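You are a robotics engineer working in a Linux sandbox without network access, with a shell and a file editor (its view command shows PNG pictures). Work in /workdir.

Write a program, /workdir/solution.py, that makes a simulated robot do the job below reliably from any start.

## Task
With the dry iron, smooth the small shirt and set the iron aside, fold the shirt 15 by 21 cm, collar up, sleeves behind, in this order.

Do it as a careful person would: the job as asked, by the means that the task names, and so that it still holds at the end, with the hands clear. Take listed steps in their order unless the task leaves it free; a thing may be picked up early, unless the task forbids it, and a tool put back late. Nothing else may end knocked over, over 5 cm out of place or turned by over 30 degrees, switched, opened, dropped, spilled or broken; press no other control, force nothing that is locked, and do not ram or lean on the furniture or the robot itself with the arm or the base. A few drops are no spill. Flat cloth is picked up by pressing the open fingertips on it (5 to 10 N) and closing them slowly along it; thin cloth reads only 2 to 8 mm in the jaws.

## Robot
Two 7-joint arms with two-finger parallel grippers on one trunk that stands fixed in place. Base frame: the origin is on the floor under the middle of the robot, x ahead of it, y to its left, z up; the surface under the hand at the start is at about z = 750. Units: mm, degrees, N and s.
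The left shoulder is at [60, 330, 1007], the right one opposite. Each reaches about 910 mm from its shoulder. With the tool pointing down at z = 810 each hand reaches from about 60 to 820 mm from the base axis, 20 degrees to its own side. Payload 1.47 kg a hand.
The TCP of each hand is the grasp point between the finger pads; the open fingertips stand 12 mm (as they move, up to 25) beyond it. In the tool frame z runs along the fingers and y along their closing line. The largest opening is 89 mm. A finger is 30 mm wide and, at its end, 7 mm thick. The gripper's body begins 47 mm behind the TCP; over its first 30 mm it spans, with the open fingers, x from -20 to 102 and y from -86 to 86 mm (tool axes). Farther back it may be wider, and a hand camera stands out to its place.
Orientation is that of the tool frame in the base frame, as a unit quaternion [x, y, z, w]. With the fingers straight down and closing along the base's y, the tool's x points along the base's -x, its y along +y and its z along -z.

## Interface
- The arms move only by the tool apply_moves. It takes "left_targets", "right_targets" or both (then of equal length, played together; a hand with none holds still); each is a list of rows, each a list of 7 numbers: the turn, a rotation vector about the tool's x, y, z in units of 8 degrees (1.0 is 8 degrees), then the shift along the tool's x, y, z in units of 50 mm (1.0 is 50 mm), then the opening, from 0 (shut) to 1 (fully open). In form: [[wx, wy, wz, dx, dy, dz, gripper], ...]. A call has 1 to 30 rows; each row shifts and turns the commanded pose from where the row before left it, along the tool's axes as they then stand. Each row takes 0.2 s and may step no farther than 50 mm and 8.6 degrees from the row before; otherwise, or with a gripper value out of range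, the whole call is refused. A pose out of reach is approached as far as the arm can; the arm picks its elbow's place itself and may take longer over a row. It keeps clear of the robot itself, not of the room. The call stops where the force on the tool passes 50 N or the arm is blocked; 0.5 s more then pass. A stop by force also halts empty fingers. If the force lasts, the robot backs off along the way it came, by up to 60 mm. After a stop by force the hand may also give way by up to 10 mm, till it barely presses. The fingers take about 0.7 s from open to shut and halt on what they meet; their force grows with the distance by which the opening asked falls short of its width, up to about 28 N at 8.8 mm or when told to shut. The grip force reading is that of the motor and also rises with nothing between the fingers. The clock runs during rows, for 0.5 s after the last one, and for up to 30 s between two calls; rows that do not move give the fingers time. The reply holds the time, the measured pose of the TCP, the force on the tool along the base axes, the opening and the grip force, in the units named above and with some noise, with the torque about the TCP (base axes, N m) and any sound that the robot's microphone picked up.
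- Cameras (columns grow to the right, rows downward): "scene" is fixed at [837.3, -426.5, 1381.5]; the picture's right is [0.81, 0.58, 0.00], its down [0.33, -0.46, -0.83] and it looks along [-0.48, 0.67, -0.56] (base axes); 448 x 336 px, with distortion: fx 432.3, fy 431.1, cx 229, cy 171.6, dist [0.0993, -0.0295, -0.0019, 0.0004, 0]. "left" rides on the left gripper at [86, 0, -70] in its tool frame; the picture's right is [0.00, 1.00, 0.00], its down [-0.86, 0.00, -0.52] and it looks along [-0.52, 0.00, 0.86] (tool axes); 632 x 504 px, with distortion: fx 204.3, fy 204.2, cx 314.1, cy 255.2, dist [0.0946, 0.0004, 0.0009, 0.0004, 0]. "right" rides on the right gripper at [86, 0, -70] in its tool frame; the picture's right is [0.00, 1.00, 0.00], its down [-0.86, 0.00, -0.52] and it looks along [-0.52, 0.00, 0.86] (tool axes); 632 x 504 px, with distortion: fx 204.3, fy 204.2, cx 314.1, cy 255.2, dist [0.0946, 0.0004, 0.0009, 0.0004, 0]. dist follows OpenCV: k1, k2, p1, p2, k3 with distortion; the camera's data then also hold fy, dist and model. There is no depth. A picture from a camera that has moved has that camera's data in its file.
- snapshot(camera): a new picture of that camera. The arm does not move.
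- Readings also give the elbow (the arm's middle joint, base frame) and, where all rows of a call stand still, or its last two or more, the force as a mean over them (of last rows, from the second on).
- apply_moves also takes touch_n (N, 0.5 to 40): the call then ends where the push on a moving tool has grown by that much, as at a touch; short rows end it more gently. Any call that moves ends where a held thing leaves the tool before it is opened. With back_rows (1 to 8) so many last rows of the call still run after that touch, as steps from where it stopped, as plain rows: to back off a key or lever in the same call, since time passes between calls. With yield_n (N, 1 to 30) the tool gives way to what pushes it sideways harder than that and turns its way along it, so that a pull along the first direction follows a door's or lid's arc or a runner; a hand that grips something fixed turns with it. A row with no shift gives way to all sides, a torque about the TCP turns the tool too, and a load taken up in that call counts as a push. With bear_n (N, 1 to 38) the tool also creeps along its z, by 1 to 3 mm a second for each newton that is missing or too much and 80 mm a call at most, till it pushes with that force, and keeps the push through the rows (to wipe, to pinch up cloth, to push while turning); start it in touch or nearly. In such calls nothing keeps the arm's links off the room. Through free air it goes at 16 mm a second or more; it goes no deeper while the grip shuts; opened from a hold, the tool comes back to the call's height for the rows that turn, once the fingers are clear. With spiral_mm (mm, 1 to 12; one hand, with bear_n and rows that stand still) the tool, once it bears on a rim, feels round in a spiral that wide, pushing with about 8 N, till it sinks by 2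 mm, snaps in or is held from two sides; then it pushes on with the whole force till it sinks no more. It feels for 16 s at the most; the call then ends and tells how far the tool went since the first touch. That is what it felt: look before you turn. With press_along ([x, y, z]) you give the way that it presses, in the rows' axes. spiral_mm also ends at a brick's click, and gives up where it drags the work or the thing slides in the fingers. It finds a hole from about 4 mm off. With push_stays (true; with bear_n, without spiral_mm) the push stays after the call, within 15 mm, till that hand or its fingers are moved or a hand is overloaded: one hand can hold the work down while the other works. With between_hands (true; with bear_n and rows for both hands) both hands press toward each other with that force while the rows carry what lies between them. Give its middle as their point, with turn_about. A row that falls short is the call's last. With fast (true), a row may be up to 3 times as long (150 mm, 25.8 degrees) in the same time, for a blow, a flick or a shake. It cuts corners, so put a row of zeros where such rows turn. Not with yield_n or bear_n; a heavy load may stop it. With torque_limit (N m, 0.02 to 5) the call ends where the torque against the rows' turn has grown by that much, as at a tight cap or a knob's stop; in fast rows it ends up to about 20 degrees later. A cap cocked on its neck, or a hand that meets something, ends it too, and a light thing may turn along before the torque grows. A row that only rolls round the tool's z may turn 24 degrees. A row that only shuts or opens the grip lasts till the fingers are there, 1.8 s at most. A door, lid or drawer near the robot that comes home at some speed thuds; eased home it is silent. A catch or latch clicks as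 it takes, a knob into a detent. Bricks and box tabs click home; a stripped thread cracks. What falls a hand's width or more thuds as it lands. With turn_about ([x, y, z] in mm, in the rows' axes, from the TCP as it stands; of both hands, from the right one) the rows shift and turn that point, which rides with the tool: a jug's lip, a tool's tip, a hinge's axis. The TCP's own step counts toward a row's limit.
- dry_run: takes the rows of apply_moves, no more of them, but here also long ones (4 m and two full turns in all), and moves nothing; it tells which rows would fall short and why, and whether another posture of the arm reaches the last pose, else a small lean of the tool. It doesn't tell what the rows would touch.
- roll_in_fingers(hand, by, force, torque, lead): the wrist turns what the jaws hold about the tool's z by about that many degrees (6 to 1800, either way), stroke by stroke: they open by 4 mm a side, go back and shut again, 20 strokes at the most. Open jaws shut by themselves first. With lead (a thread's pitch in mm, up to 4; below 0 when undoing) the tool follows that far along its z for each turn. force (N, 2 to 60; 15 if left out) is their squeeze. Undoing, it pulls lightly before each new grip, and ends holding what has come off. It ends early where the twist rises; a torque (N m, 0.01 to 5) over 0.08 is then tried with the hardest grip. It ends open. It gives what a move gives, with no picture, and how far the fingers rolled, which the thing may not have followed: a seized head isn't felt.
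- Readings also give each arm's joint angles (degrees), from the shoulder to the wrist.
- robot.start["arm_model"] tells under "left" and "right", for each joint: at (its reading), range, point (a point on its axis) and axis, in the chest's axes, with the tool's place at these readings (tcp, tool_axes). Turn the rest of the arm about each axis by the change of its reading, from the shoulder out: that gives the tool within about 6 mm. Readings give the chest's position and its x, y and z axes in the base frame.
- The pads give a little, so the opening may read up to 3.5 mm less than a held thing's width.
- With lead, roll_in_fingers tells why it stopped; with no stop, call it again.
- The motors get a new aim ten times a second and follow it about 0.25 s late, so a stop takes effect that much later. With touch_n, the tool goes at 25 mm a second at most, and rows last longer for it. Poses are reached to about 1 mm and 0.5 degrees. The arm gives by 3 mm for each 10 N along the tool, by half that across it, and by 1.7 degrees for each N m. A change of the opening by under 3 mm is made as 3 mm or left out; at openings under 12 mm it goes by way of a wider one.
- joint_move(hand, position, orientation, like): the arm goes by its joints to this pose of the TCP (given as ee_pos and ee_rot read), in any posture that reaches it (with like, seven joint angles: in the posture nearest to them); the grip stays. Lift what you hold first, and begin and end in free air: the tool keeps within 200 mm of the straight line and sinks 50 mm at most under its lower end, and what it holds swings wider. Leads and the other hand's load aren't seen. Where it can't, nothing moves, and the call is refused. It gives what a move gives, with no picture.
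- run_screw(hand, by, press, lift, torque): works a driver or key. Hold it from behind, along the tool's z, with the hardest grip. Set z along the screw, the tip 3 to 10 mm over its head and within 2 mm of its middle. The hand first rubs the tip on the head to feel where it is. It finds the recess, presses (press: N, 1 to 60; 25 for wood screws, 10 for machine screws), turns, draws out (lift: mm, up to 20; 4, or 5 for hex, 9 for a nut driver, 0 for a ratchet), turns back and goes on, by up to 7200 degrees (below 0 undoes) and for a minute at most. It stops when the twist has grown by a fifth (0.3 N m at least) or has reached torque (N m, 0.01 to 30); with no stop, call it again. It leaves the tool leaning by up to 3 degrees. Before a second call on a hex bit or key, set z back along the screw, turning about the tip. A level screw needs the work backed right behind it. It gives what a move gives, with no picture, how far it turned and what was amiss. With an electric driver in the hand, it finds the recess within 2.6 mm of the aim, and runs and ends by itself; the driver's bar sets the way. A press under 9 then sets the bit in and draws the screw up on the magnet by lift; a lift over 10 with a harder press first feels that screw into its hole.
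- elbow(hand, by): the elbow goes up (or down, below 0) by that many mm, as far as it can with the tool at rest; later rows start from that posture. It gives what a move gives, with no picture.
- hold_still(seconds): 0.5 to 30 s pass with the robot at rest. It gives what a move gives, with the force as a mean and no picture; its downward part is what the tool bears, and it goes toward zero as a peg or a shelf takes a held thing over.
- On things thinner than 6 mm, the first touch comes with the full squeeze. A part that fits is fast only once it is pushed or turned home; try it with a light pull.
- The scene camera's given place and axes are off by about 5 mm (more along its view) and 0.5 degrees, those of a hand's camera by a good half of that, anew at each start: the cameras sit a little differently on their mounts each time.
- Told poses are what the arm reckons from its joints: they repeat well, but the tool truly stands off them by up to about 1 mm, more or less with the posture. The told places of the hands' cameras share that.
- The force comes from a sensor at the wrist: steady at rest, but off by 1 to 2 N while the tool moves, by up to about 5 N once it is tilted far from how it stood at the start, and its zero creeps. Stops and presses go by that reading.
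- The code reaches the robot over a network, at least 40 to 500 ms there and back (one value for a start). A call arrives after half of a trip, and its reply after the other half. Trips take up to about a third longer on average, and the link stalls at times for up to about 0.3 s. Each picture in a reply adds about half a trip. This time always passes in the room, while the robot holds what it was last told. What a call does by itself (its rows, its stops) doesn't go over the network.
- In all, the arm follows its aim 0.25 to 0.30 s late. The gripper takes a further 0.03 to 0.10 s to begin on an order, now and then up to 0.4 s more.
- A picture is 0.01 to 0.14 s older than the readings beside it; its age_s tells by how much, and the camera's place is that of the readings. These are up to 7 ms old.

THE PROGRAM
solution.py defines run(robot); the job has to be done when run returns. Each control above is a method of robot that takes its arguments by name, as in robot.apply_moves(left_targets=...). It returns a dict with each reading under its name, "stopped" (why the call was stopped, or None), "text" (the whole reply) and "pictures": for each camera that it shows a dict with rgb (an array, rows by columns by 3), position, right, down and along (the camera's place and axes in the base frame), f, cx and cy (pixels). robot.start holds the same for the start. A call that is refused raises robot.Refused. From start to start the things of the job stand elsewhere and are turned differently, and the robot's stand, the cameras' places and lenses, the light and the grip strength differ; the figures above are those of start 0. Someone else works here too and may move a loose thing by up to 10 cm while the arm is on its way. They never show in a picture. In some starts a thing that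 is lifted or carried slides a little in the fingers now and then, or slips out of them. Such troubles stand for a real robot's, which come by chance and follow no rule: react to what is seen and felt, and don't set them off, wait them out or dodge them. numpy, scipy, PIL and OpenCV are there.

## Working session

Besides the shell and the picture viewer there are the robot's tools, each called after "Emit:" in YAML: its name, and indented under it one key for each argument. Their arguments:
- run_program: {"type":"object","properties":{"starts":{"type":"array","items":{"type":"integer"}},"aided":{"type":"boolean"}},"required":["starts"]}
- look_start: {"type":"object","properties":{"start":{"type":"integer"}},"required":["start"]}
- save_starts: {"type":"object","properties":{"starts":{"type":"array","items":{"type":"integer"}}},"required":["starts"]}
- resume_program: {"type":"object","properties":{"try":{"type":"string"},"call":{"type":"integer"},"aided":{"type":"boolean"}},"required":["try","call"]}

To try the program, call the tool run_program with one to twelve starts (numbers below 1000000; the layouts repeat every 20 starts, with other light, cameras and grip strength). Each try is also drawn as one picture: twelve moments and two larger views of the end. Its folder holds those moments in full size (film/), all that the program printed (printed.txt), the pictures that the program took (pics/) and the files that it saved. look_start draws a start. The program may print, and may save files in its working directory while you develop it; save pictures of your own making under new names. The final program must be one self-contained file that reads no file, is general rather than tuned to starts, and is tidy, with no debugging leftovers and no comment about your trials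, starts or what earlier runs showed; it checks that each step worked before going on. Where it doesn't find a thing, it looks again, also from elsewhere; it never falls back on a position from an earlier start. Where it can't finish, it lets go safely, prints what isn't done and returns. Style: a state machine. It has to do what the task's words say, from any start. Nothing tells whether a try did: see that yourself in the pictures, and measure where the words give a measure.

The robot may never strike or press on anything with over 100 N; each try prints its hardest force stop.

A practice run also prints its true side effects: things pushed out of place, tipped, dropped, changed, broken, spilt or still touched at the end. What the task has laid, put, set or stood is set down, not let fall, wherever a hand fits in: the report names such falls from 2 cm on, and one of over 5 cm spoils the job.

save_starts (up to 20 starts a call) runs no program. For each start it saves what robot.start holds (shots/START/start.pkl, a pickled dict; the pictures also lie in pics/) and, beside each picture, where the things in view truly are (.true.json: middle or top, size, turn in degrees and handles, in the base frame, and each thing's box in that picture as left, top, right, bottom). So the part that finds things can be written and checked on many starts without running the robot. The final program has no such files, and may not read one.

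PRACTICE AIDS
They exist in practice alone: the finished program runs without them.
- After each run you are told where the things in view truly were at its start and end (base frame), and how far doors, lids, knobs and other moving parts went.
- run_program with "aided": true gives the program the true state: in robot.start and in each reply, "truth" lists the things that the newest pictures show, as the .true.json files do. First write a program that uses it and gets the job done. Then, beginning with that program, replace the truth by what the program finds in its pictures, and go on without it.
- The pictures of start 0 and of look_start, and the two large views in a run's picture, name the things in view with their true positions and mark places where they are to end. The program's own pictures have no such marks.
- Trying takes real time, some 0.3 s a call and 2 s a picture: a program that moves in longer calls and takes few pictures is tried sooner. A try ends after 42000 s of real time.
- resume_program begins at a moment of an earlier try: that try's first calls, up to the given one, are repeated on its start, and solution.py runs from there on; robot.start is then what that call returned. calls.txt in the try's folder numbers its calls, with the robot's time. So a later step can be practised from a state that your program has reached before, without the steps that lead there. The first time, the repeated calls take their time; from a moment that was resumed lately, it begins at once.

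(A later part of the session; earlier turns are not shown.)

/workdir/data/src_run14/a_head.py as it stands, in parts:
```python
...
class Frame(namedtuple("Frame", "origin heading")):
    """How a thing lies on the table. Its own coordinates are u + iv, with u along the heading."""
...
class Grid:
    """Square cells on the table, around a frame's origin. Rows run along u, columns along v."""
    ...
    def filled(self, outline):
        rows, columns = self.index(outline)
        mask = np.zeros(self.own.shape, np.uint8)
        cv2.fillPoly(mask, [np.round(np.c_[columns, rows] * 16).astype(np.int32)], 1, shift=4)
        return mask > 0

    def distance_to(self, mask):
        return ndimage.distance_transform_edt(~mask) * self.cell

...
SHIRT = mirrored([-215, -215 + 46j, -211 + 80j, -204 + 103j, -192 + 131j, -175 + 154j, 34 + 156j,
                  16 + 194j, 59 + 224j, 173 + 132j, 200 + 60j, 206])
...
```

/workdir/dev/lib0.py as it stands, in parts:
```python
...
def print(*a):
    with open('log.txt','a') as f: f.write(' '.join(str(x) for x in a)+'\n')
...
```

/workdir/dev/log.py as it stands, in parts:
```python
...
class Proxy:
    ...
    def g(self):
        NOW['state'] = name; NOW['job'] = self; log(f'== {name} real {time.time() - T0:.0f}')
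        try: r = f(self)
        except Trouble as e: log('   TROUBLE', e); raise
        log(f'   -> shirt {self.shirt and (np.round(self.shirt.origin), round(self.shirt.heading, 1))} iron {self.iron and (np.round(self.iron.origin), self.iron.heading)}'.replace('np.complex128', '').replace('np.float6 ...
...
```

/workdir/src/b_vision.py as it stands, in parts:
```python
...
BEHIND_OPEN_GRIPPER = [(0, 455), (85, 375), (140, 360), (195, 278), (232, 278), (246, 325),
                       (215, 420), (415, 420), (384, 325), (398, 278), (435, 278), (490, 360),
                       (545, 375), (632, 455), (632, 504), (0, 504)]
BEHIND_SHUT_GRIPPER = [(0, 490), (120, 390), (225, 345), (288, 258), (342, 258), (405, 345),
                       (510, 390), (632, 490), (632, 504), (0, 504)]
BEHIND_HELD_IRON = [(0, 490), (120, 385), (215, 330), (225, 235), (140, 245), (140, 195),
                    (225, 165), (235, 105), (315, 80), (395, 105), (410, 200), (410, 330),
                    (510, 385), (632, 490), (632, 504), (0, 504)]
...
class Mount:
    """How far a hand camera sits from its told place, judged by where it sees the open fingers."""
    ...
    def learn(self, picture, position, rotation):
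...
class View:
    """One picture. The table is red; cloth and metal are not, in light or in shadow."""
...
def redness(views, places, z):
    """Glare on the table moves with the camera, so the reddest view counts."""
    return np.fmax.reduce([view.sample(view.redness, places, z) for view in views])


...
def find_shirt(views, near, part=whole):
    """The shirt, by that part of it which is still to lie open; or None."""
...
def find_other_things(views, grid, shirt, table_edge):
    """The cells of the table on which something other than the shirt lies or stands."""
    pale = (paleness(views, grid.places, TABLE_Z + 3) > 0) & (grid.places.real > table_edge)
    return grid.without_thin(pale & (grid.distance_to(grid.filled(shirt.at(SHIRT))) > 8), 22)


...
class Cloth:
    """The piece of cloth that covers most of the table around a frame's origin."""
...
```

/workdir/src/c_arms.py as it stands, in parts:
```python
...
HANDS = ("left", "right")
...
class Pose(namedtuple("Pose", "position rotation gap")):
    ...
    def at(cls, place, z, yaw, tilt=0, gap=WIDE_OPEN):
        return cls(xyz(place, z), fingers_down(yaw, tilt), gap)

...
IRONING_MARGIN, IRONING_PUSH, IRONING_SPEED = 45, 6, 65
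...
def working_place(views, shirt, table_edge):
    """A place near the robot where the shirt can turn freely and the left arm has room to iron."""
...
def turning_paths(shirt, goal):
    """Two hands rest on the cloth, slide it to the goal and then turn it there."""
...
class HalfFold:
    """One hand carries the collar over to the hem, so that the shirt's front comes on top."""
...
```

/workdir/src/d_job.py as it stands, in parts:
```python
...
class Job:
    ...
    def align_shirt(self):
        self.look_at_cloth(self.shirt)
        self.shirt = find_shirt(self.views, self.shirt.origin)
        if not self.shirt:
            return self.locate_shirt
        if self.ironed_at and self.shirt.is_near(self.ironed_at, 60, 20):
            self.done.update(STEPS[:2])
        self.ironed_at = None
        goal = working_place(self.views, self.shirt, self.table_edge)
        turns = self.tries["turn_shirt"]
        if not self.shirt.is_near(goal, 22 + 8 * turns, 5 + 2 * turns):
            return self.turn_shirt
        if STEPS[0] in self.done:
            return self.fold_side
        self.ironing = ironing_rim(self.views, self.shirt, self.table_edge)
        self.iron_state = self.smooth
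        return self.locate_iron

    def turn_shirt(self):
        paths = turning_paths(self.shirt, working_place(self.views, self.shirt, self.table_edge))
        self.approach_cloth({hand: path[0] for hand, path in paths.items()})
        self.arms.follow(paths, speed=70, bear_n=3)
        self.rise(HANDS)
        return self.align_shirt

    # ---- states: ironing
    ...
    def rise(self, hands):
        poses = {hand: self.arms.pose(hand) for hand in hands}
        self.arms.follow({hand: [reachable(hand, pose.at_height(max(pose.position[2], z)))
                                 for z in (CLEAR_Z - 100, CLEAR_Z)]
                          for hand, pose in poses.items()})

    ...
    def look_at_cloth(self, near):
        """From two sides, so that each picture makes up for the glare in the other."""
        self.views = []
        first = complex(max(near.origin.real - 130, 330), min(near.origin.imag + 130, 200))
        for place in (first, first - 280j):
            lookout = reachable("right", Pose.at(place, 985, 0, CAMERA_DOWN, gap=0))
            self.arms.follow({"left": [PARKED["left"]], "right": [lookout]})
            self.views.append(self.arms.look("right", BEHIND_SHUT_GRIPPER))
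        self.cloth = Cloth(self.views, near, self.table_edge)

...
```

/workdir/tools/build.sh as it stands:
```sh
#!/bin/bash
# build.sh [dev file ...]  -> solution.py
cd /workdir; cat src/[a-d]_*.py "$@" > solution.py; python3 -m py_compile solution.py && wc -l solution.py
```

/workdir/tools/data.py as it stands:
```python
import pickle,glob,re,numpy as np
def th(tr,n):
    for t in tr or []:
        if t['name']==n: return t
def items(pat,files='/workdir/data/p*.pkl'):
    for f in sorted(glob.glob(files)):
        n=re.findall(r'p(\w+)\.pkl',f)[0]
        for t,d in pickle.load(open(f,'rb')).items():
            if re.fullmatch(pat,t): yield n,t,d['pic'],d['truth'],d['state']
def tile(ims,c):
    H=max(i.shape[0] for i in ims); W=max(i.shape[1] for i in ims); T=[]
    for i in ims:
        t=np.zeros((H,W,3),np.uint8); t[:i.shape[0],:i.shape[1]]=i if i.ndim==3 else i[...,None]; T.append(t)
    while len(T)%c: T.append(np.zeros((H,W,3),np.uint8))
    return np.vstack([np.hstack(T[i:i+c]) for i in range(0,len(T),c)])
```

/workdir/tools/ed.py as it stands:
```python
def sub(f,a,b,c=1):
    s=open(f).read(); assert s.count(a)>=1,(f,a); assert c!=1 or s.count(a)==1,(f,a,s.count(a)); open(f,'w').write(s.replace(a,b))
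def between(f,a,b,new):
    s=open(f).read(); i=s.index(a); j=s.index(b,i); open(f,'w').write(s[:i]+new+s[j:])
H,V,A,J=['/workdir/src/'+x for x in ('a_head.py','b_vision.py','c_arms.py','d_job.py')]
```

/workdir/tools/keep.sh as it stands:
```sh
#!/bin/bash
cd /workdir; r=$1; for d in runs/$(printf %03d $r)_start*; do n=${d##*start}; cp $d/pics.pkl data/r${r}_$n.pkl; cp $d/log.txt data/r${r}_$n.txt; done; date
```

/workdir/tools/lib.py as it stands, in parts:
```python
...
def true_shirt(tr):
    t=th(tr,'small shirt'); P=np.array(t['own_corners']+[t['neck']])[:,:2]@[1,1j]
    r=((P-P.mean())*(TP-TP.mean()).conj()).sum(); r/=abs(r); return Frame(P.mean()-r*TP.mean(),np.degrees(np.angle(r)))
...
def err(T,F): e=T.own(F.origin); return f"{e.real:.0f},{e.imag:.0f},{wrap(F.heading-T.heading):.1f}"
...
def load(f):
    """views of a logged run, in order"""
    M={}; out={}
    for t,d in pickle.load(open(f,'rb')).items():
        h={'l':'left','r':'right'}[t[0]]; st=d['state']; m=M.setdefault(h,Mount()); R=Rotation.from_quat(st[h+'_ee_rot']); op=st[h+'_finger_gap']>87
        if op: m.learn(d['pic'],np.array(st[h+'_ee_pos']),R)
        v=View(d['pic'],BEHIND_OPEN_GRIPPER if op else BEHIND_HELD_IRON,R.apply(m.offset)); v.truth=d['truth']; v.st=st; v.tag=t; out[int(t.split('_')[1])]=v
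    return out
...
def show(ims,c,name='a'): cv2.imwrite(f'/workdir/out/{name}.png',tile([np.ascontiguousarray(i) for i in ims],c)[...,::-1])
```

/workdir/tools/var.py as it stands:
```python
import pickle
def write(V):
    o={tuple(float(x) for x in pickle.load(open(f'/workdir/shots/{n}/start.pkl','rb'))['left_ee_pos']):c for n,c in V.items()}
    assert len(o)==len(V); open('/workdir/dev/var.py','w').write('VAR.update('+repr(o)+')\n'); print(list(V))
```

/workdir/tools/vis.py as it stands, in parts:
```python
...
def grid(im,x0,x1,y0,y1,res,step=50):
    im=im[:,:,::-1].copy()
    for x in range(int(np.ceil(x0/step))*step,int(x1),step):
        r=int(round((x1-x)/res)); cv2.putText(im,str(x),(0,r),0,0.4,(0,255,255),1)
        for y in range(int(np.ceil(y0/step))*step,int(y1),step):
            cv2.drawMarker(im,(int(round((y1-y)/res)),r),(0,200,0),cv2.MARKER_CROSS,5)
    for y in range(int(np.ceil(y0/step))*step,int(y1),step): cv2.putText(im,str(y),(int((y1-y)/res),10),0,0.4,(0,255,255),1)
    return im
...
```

```bash
cd /workdir; tools/keep.sh 15; for n in 220 222 225 231; do grep goal data/r15_$n.txt | sed 's/np\.[a-z0-9]*//g; s/Frame(origin=//' | cut -c1-90| tr '\n' ';'; echo; done; cat > /tmp/a.py <<'E'
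exec(open('/workdir/tools/lib.py').read())
import types
def load(f):
    M={}; out={}
    for t,d in pickle.load(open(f,'rb')).items():
        h={'l':'left','r':'right'}[t[0]]; st=d['state']; m=M.setdefault(h,Mount()); R=Rotation.from_quat(st[h+'_ee_rot']); g=st[h+'_finger_gap']; op=g>87
        if op: m.learn(d['pic'],np.array(st[h+'_ee_pos']),R)
        v=View(d['pic'],BEHIND_OPEN_GRIPPER if op else BEHIND_SHUT_GRIPPER if g<20 else BEHIND_HELD_IRON,R.apply(m.offset)); v.truth=d['truth']; v.st=st; v.tag=t; out[int(t.split('_')[1])]=v
    return out
ims=[]
for n in (222,231):
    V=load(f'data/r15_{n}.pkl'); ks=[k for k,v in V.items() if 'align' in v.tag][2:4]
    for k in ks:
        im=V[k].picture['rgb'].copy(); cv2.polylines(im,[np.array(BEHIND_SHUT_GRIPPER)],True,(0,255,0)); ims.append(im[:,60:564]); print(V[k].st['right_finger_gap'])
    vs=[V[k] for k in ks]; T=true_shirt(vs[0].truth); g=Grid(Frame(T.origin,0),503,503,2); r=redness(vs,g.places,753)
    im=cv2.applyColorMap(np.clip(np.nan_to_num(r)*800,0,255).astype(np.uint8),cv2.COLORMAP_VIRIDIS)[...,::-1].copy(); o=find_other_things(vs,g,T,vs[0].st['edge']); im[o]=im[o]//2+[120,0,0]
    ims.append(cv2.resize(im[::-1,::-1],(504,504)))
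show(ims,3)
E
python3 /tmp/a.py
```

```text
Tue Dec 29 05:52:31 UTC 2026
goal (550.9036923808027+2.189165036793817j), heading=-90) 247.22267173663272;goal (550.9036923808027+2.189165036793817j), heading=-90) 247.22267173663272;goal (578.5927885362556+2.431212678601772j), heading=-90) 247.22267173663272;
goal (495.79268143491333-98.36921810844268j), heading=-90) 204.04166338504393;goal (495.79268143491333-98.36921810844268j), heading=-90) 204.04166338504393;goal (546.5040907043424-99.36372077189755j), heading=-90) 204.04166338504393;goal (546.5040907043424-99.36372077189755j), heading=-90) 204.04166338504393;
goal (645.201056331295-96.02956884086018j), heading=-90) 397.03973725099013;goal (645.201056331295-96.02956884086018j), heading=-90) 397.03973725099013;goal (728.9705828492763-96.86417631978469j), heading=-90) 397.03973725099013;goal (728.9705828492763-96.86417631978469j), heading=-90) 397.03973725099013;
goal (548.0051945087888-146.5617633129972j), heading=-90) 300.9967930475576;goal (548.0051945087888-146.5617633129972j), heading=-90) 300.9967930475576;goal (631.1265877377153-149.92365372951036j), heading=-90) 300.9967930475576;goal (631.1265877377153-149.92365372951036j), heading=-90) 300.9967930475576;
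0.0
0.0
0.0
0.0
```

View /workdir/out/a.png

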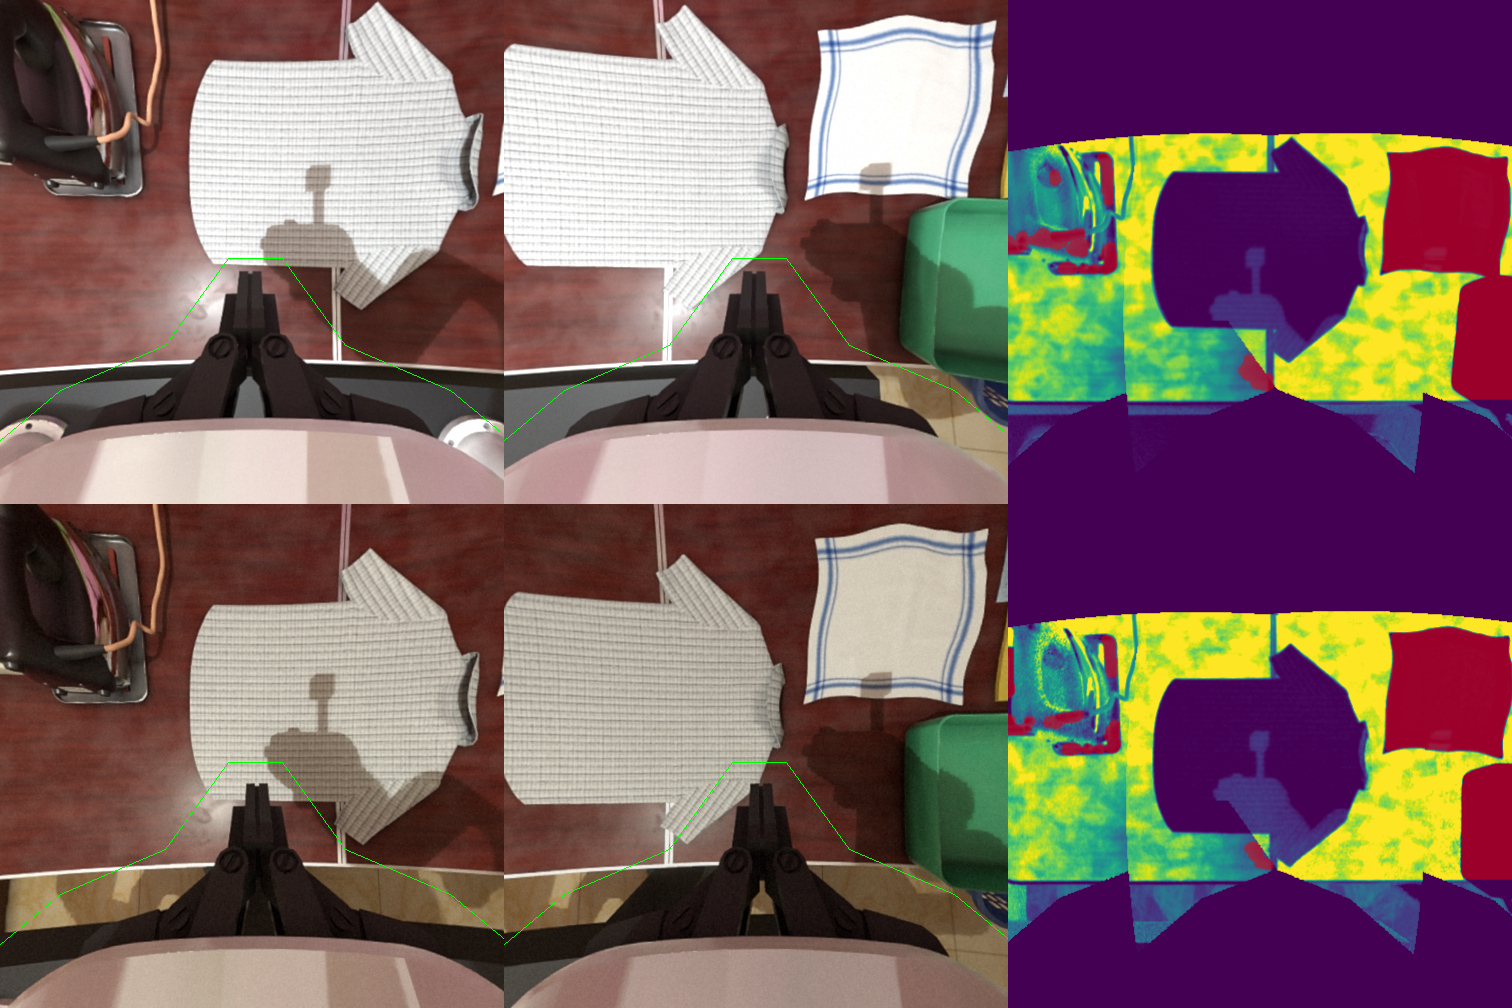

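```bash
cd /workdir; python3 - <<'E'
exec(open('tools/ed.py').read())
sub('tools/lib.py',"op=st[h+'_finger_gap']>87\n","g=st[h+'_finger_gap']; op=g>87\n")
sub('tools/lib.py',"BEHIND_OPEN_GRIPPER if op else BEHIND_HELD_IRON","BEHIND_OPEN_GRIPPER if g>60 else BEHIND_SHUT_GRIPPER if g<20 else BEHIND_HELD_IRON")
between(V,'BEHIND_SHUT_GRIPPER =','BEHIND_HELD_IRON =','''BEHIND_SHUT_GRIPPER = [(0, 500), (110, 430), (175, 405), (215, 372), (258, 345), (280, 292),
                       (295, 262), (335, 262), (350, 292), (372, 345), (415, 372), (455, 405),
                       (520, 430), (632, 500), (632, 504), (0, 504)]
''')
E
cat > /tmp/a.py <<'E'
exec(open('/workdir/tools/lib.py').read())
ims=[]
for f in sorted(glob.glob('data/r15_*.pkl')):
    V=load(f); ks=[k for k,v in V.items() if 'align' in v.tag]
    im=V[ks[0]].picture['rgb'].copy(); im=(255*(im/255.)**.6).astype(np.uint8); cv2.polylines(im,[np.array(BEHIND_SHUT_GRIPPER)],True,(0,255,0)); ims.append(im[240:,:])
    o=f[9:12]
    for a,b in zip(ks[::2],ks[1::2]):
        vs=[V[a],V[b]]; T=true_shirt(vs[0].truth); S=find_shirt(vs,T.origin); e=vs[0].st['edge']
        w=working_place(vs,S,e); c=Cloth(vs,S,e); ex=c.mask&(c.grid.distance_to(c.grid.filled(S.at(SHIRT)))>10)
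        # lowest redness on bare table near the shirt
        g=Grid(Frame(T.origin,0),260,240,2); r=redness(vs,g.places,753); bare=(g.distance_to(g.filled(T.at(SHIRT)))>10)&(g.places.real>e+8)&(abs(g.own)<260)&(g.places.imag>T.origin.imag-200)
        rr=ndimage.maximum_filter(np.nan_to_num(r,nan=1),7); inn=g.distance_to(~g.filled(T.at(SHIRT)))>12
        o+=f" | {err(T,S)} goal {w.origin.real-e:.0f},{w.origin.imag:.0f} ex {ex.sum()*4} bare {rr[bare].min():.2f} cl {np.nanpercentile(r[inn],99.5):.2f}"
    print(o)
show(ims,2)
E
python3 /tmp/a.py
```

```text
220 | 2,-3,-0.0 goal 308,6 ex 36 bare 0.09 cl 0.05 | 0,-3,0.1 goal 303,2 ex 0 bare 0.08 cl 0.05
222 | -4,-2,-0.0 goal 264,-98 ex 196 bare 0.07 cl 0.06 | 0,3,0.2 goal 267,-95 ex 4 bare 0.09 cl 0.05
225 | -0,0,-0.0 goal 248,-96 ex 164 bare 0.10 cl 0.07 | 4,-1,0.3 goal 248,-97 ex 0 bare 0.11 cl 0.06
228 | 0,-1,-0.5 goal 286,54 ex 116 bare 0.06 cl 0.06 | 2,-1,-0.5 goal 284,52 ex 0 bare 0.08 cl 0.05
231 | -0,0,0.3 goal 247,-147 ex 60 bare 0.08 cl 0.06 | 2,-1,0.6 goal 246,-146 ex 0 bare 0.12 cl 0.06
233 | 2,1,0.1 goal 247,-95 ex 272 bare 0.04 cl 0.05 | 0,-1,0.4 goal 249,-92 ex 8 bare 0.12 cl 0.06
238 | 3,1,0.1 goal 248,47 ex 31732 bare 0.02 cl 0.05 | 0,2,0.5 goal 249,55 ex 8 bare 0.10 cl 0.05
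239 | -0,-1,-0.0 goal 304,3 ex 200 bare 0.08 cl 0.05 | 3,-1,0.2 goal 301,1 ex 4 bare 0.11 cl 0.05
```

View /workdir/out/a.png

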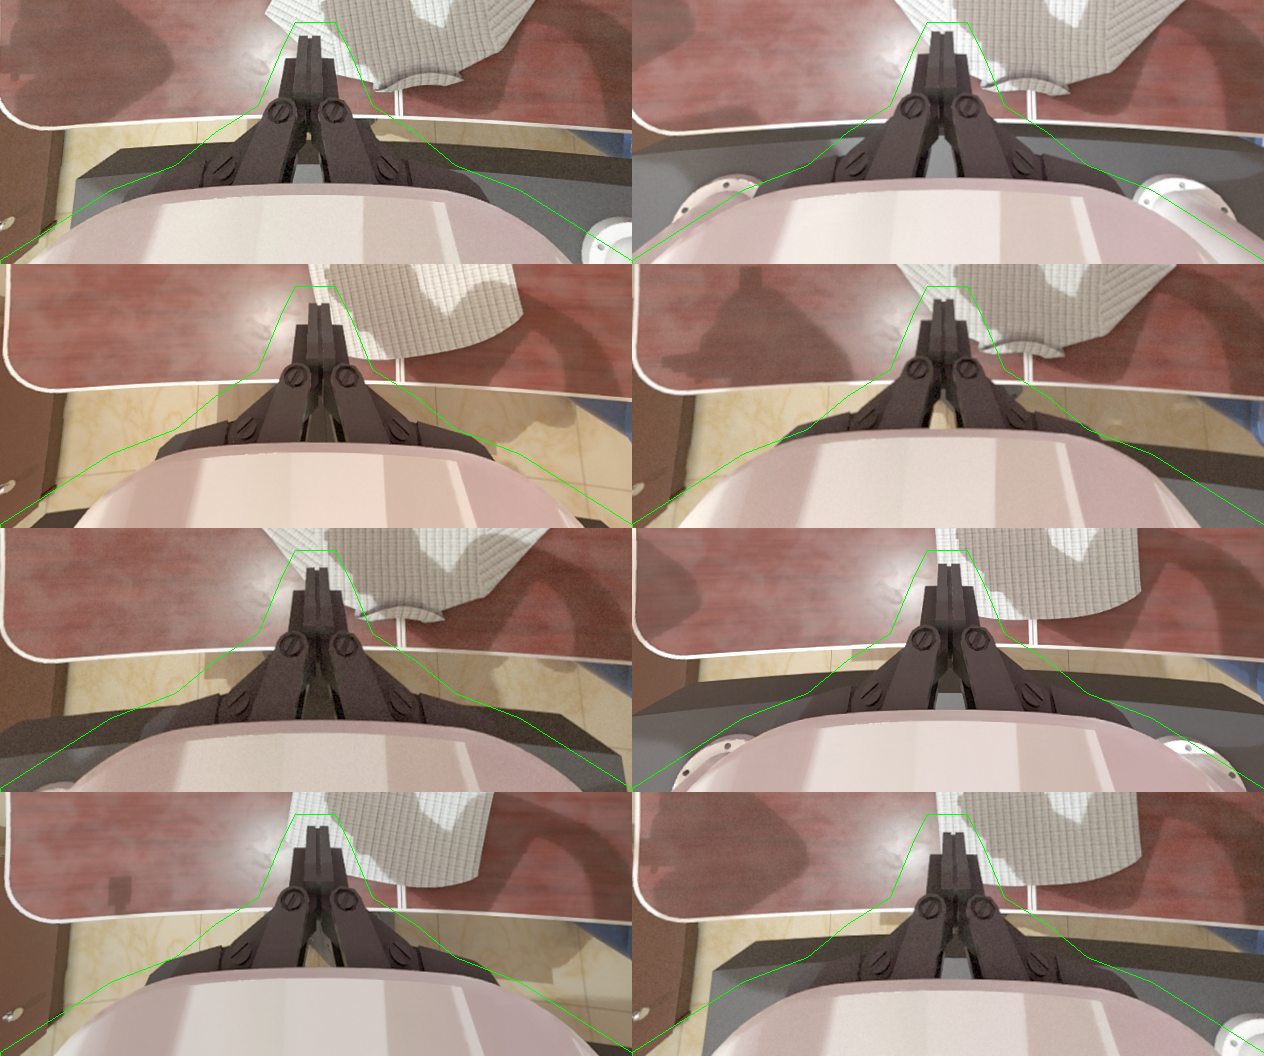

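```bash
cd /workdir; cat > /tmp/a.py <<'E'
exec(open('/workdir/tools/lib.py').read())
ims=[]
for f in sorted(glob.glob('data/r15_*.pkl')):
    V=load(f); ks=[k for k,v in V.items() if 'align' in v.tag]
    vs=[V[k] for k in ks[2:4]]; T=true_shirt(vs[0].truth); g=Grid(Frame(T.origin,0),300,300,2); r=np.nan_to_num(redness(vs,g.places,753),nan=-1)
    im=np.zeros(r.shape+(3,),np.uint8)
    for lo,c in ((-.5,(230,230,230)),(.05,(150,200,255)),(.07,(0,0,255)),(.09,(255,0,255)),(.11,(255,160,0)),(.14,(120,60,0)),(.18,(50,0,0))): im[r>lo]=c
    ims.append(im[::-1,::-1])
show(ims,4)
E
python3 /tmp/a.py
```

```text
(no output)
```

View /workdir/out/a.png

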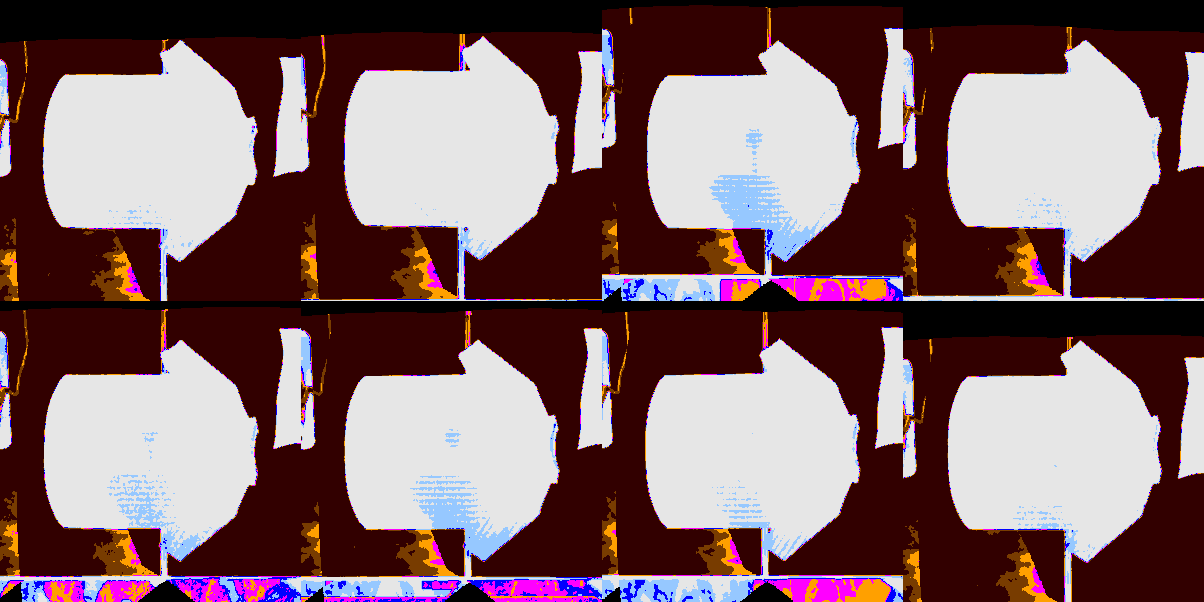

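```bash
cd /workdir; python3 - <<'E'
exec(open('tools/ed.py').read())
sub(J,"min(near.origin.imag + 130, 200))\n        for place in (first, first - 280j):","min(near.origin.imag + 140, 200))\n        for place in (first, first - 310j):")
sub(J,'''        paths = turning_paths(self.shirt, working_place(self.views, self.shirt, self.table_edge))
''','''        goal = working_place(self.views, self.shirt, self.table_edge)
        paths = turning_paths(self.shirt, goal)
''')
sub(J,'''        self.rise(HANDS)
        return self.align_shirt''','''        self.rise(HANDS)
        self.shirt = goal
        return self.align_shirt''')
exec(open('tools/var.py').read())
I={**dict.fromkeys((0,5,19,11),(45,6,65)),**dict.fromkeys((1,6,13),(35,6,65)),**dict.fromkeys((2,14),(45,6,90)),**dict.fromkeys((8,18,4),(35,3,90))}
P={**dict.fromkeys((0,6,2),186),**dict.fromkeys((5,1,8),190),**dict.fromkeys((19,13,14),194),**dict.fromkeys((11,18,4),198)}
write({n:f'IRONING_MARGIN,IRONING_PUSH,IRONING_SPEED={I[n]};HalfFold.PINCH_U={P[n]}' for n in I})
E
python3 tools/fake2.py 0 5 | cut -c1-150; tools/build.sh dev/log.py dev/var.py
```

```text
[0, 5, 19, 11, 1, 6, 13, 2, 14, 8, 18, 4]
0 (498, -21, 189)  goal (52+20j) edge -249 tilt [(0, 13), (20, 2)] rows 263 cover 0.941 >1s 0.874 max 17s
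 line 70 drag 142 tilt [0, 0] line 73 drag 0 tilt [0, 0] half left 0 -1,0,0.0
The shirt measures 144 by 202 mm.
   calls 114 t 266 cpu 4 near {'left': (288, [286.0, 152.0, 784.0]), 'right': (286, [322.0, -325.0, 996.0])} far 712
5 (654, -120, -10)  goal (-0+16j) edge -246 tilt [(0, 6), (30, 7)] rows 226 cover 0.881 >1s 0.781 max 17s
 line 70 drag 148 tilt [0, 0] line 71 drag 0 tilt [0, 0] half right 25 -1,-1,-0.1
The shirt measures 144 by 202 mm.
   calls 111 t 252 cpu 4 near {'left': (349, [315.0, 414.0, 988.0]), 'right': (275, [376.0, -274.0, 985.0])} far 716
1189 solution.py
```

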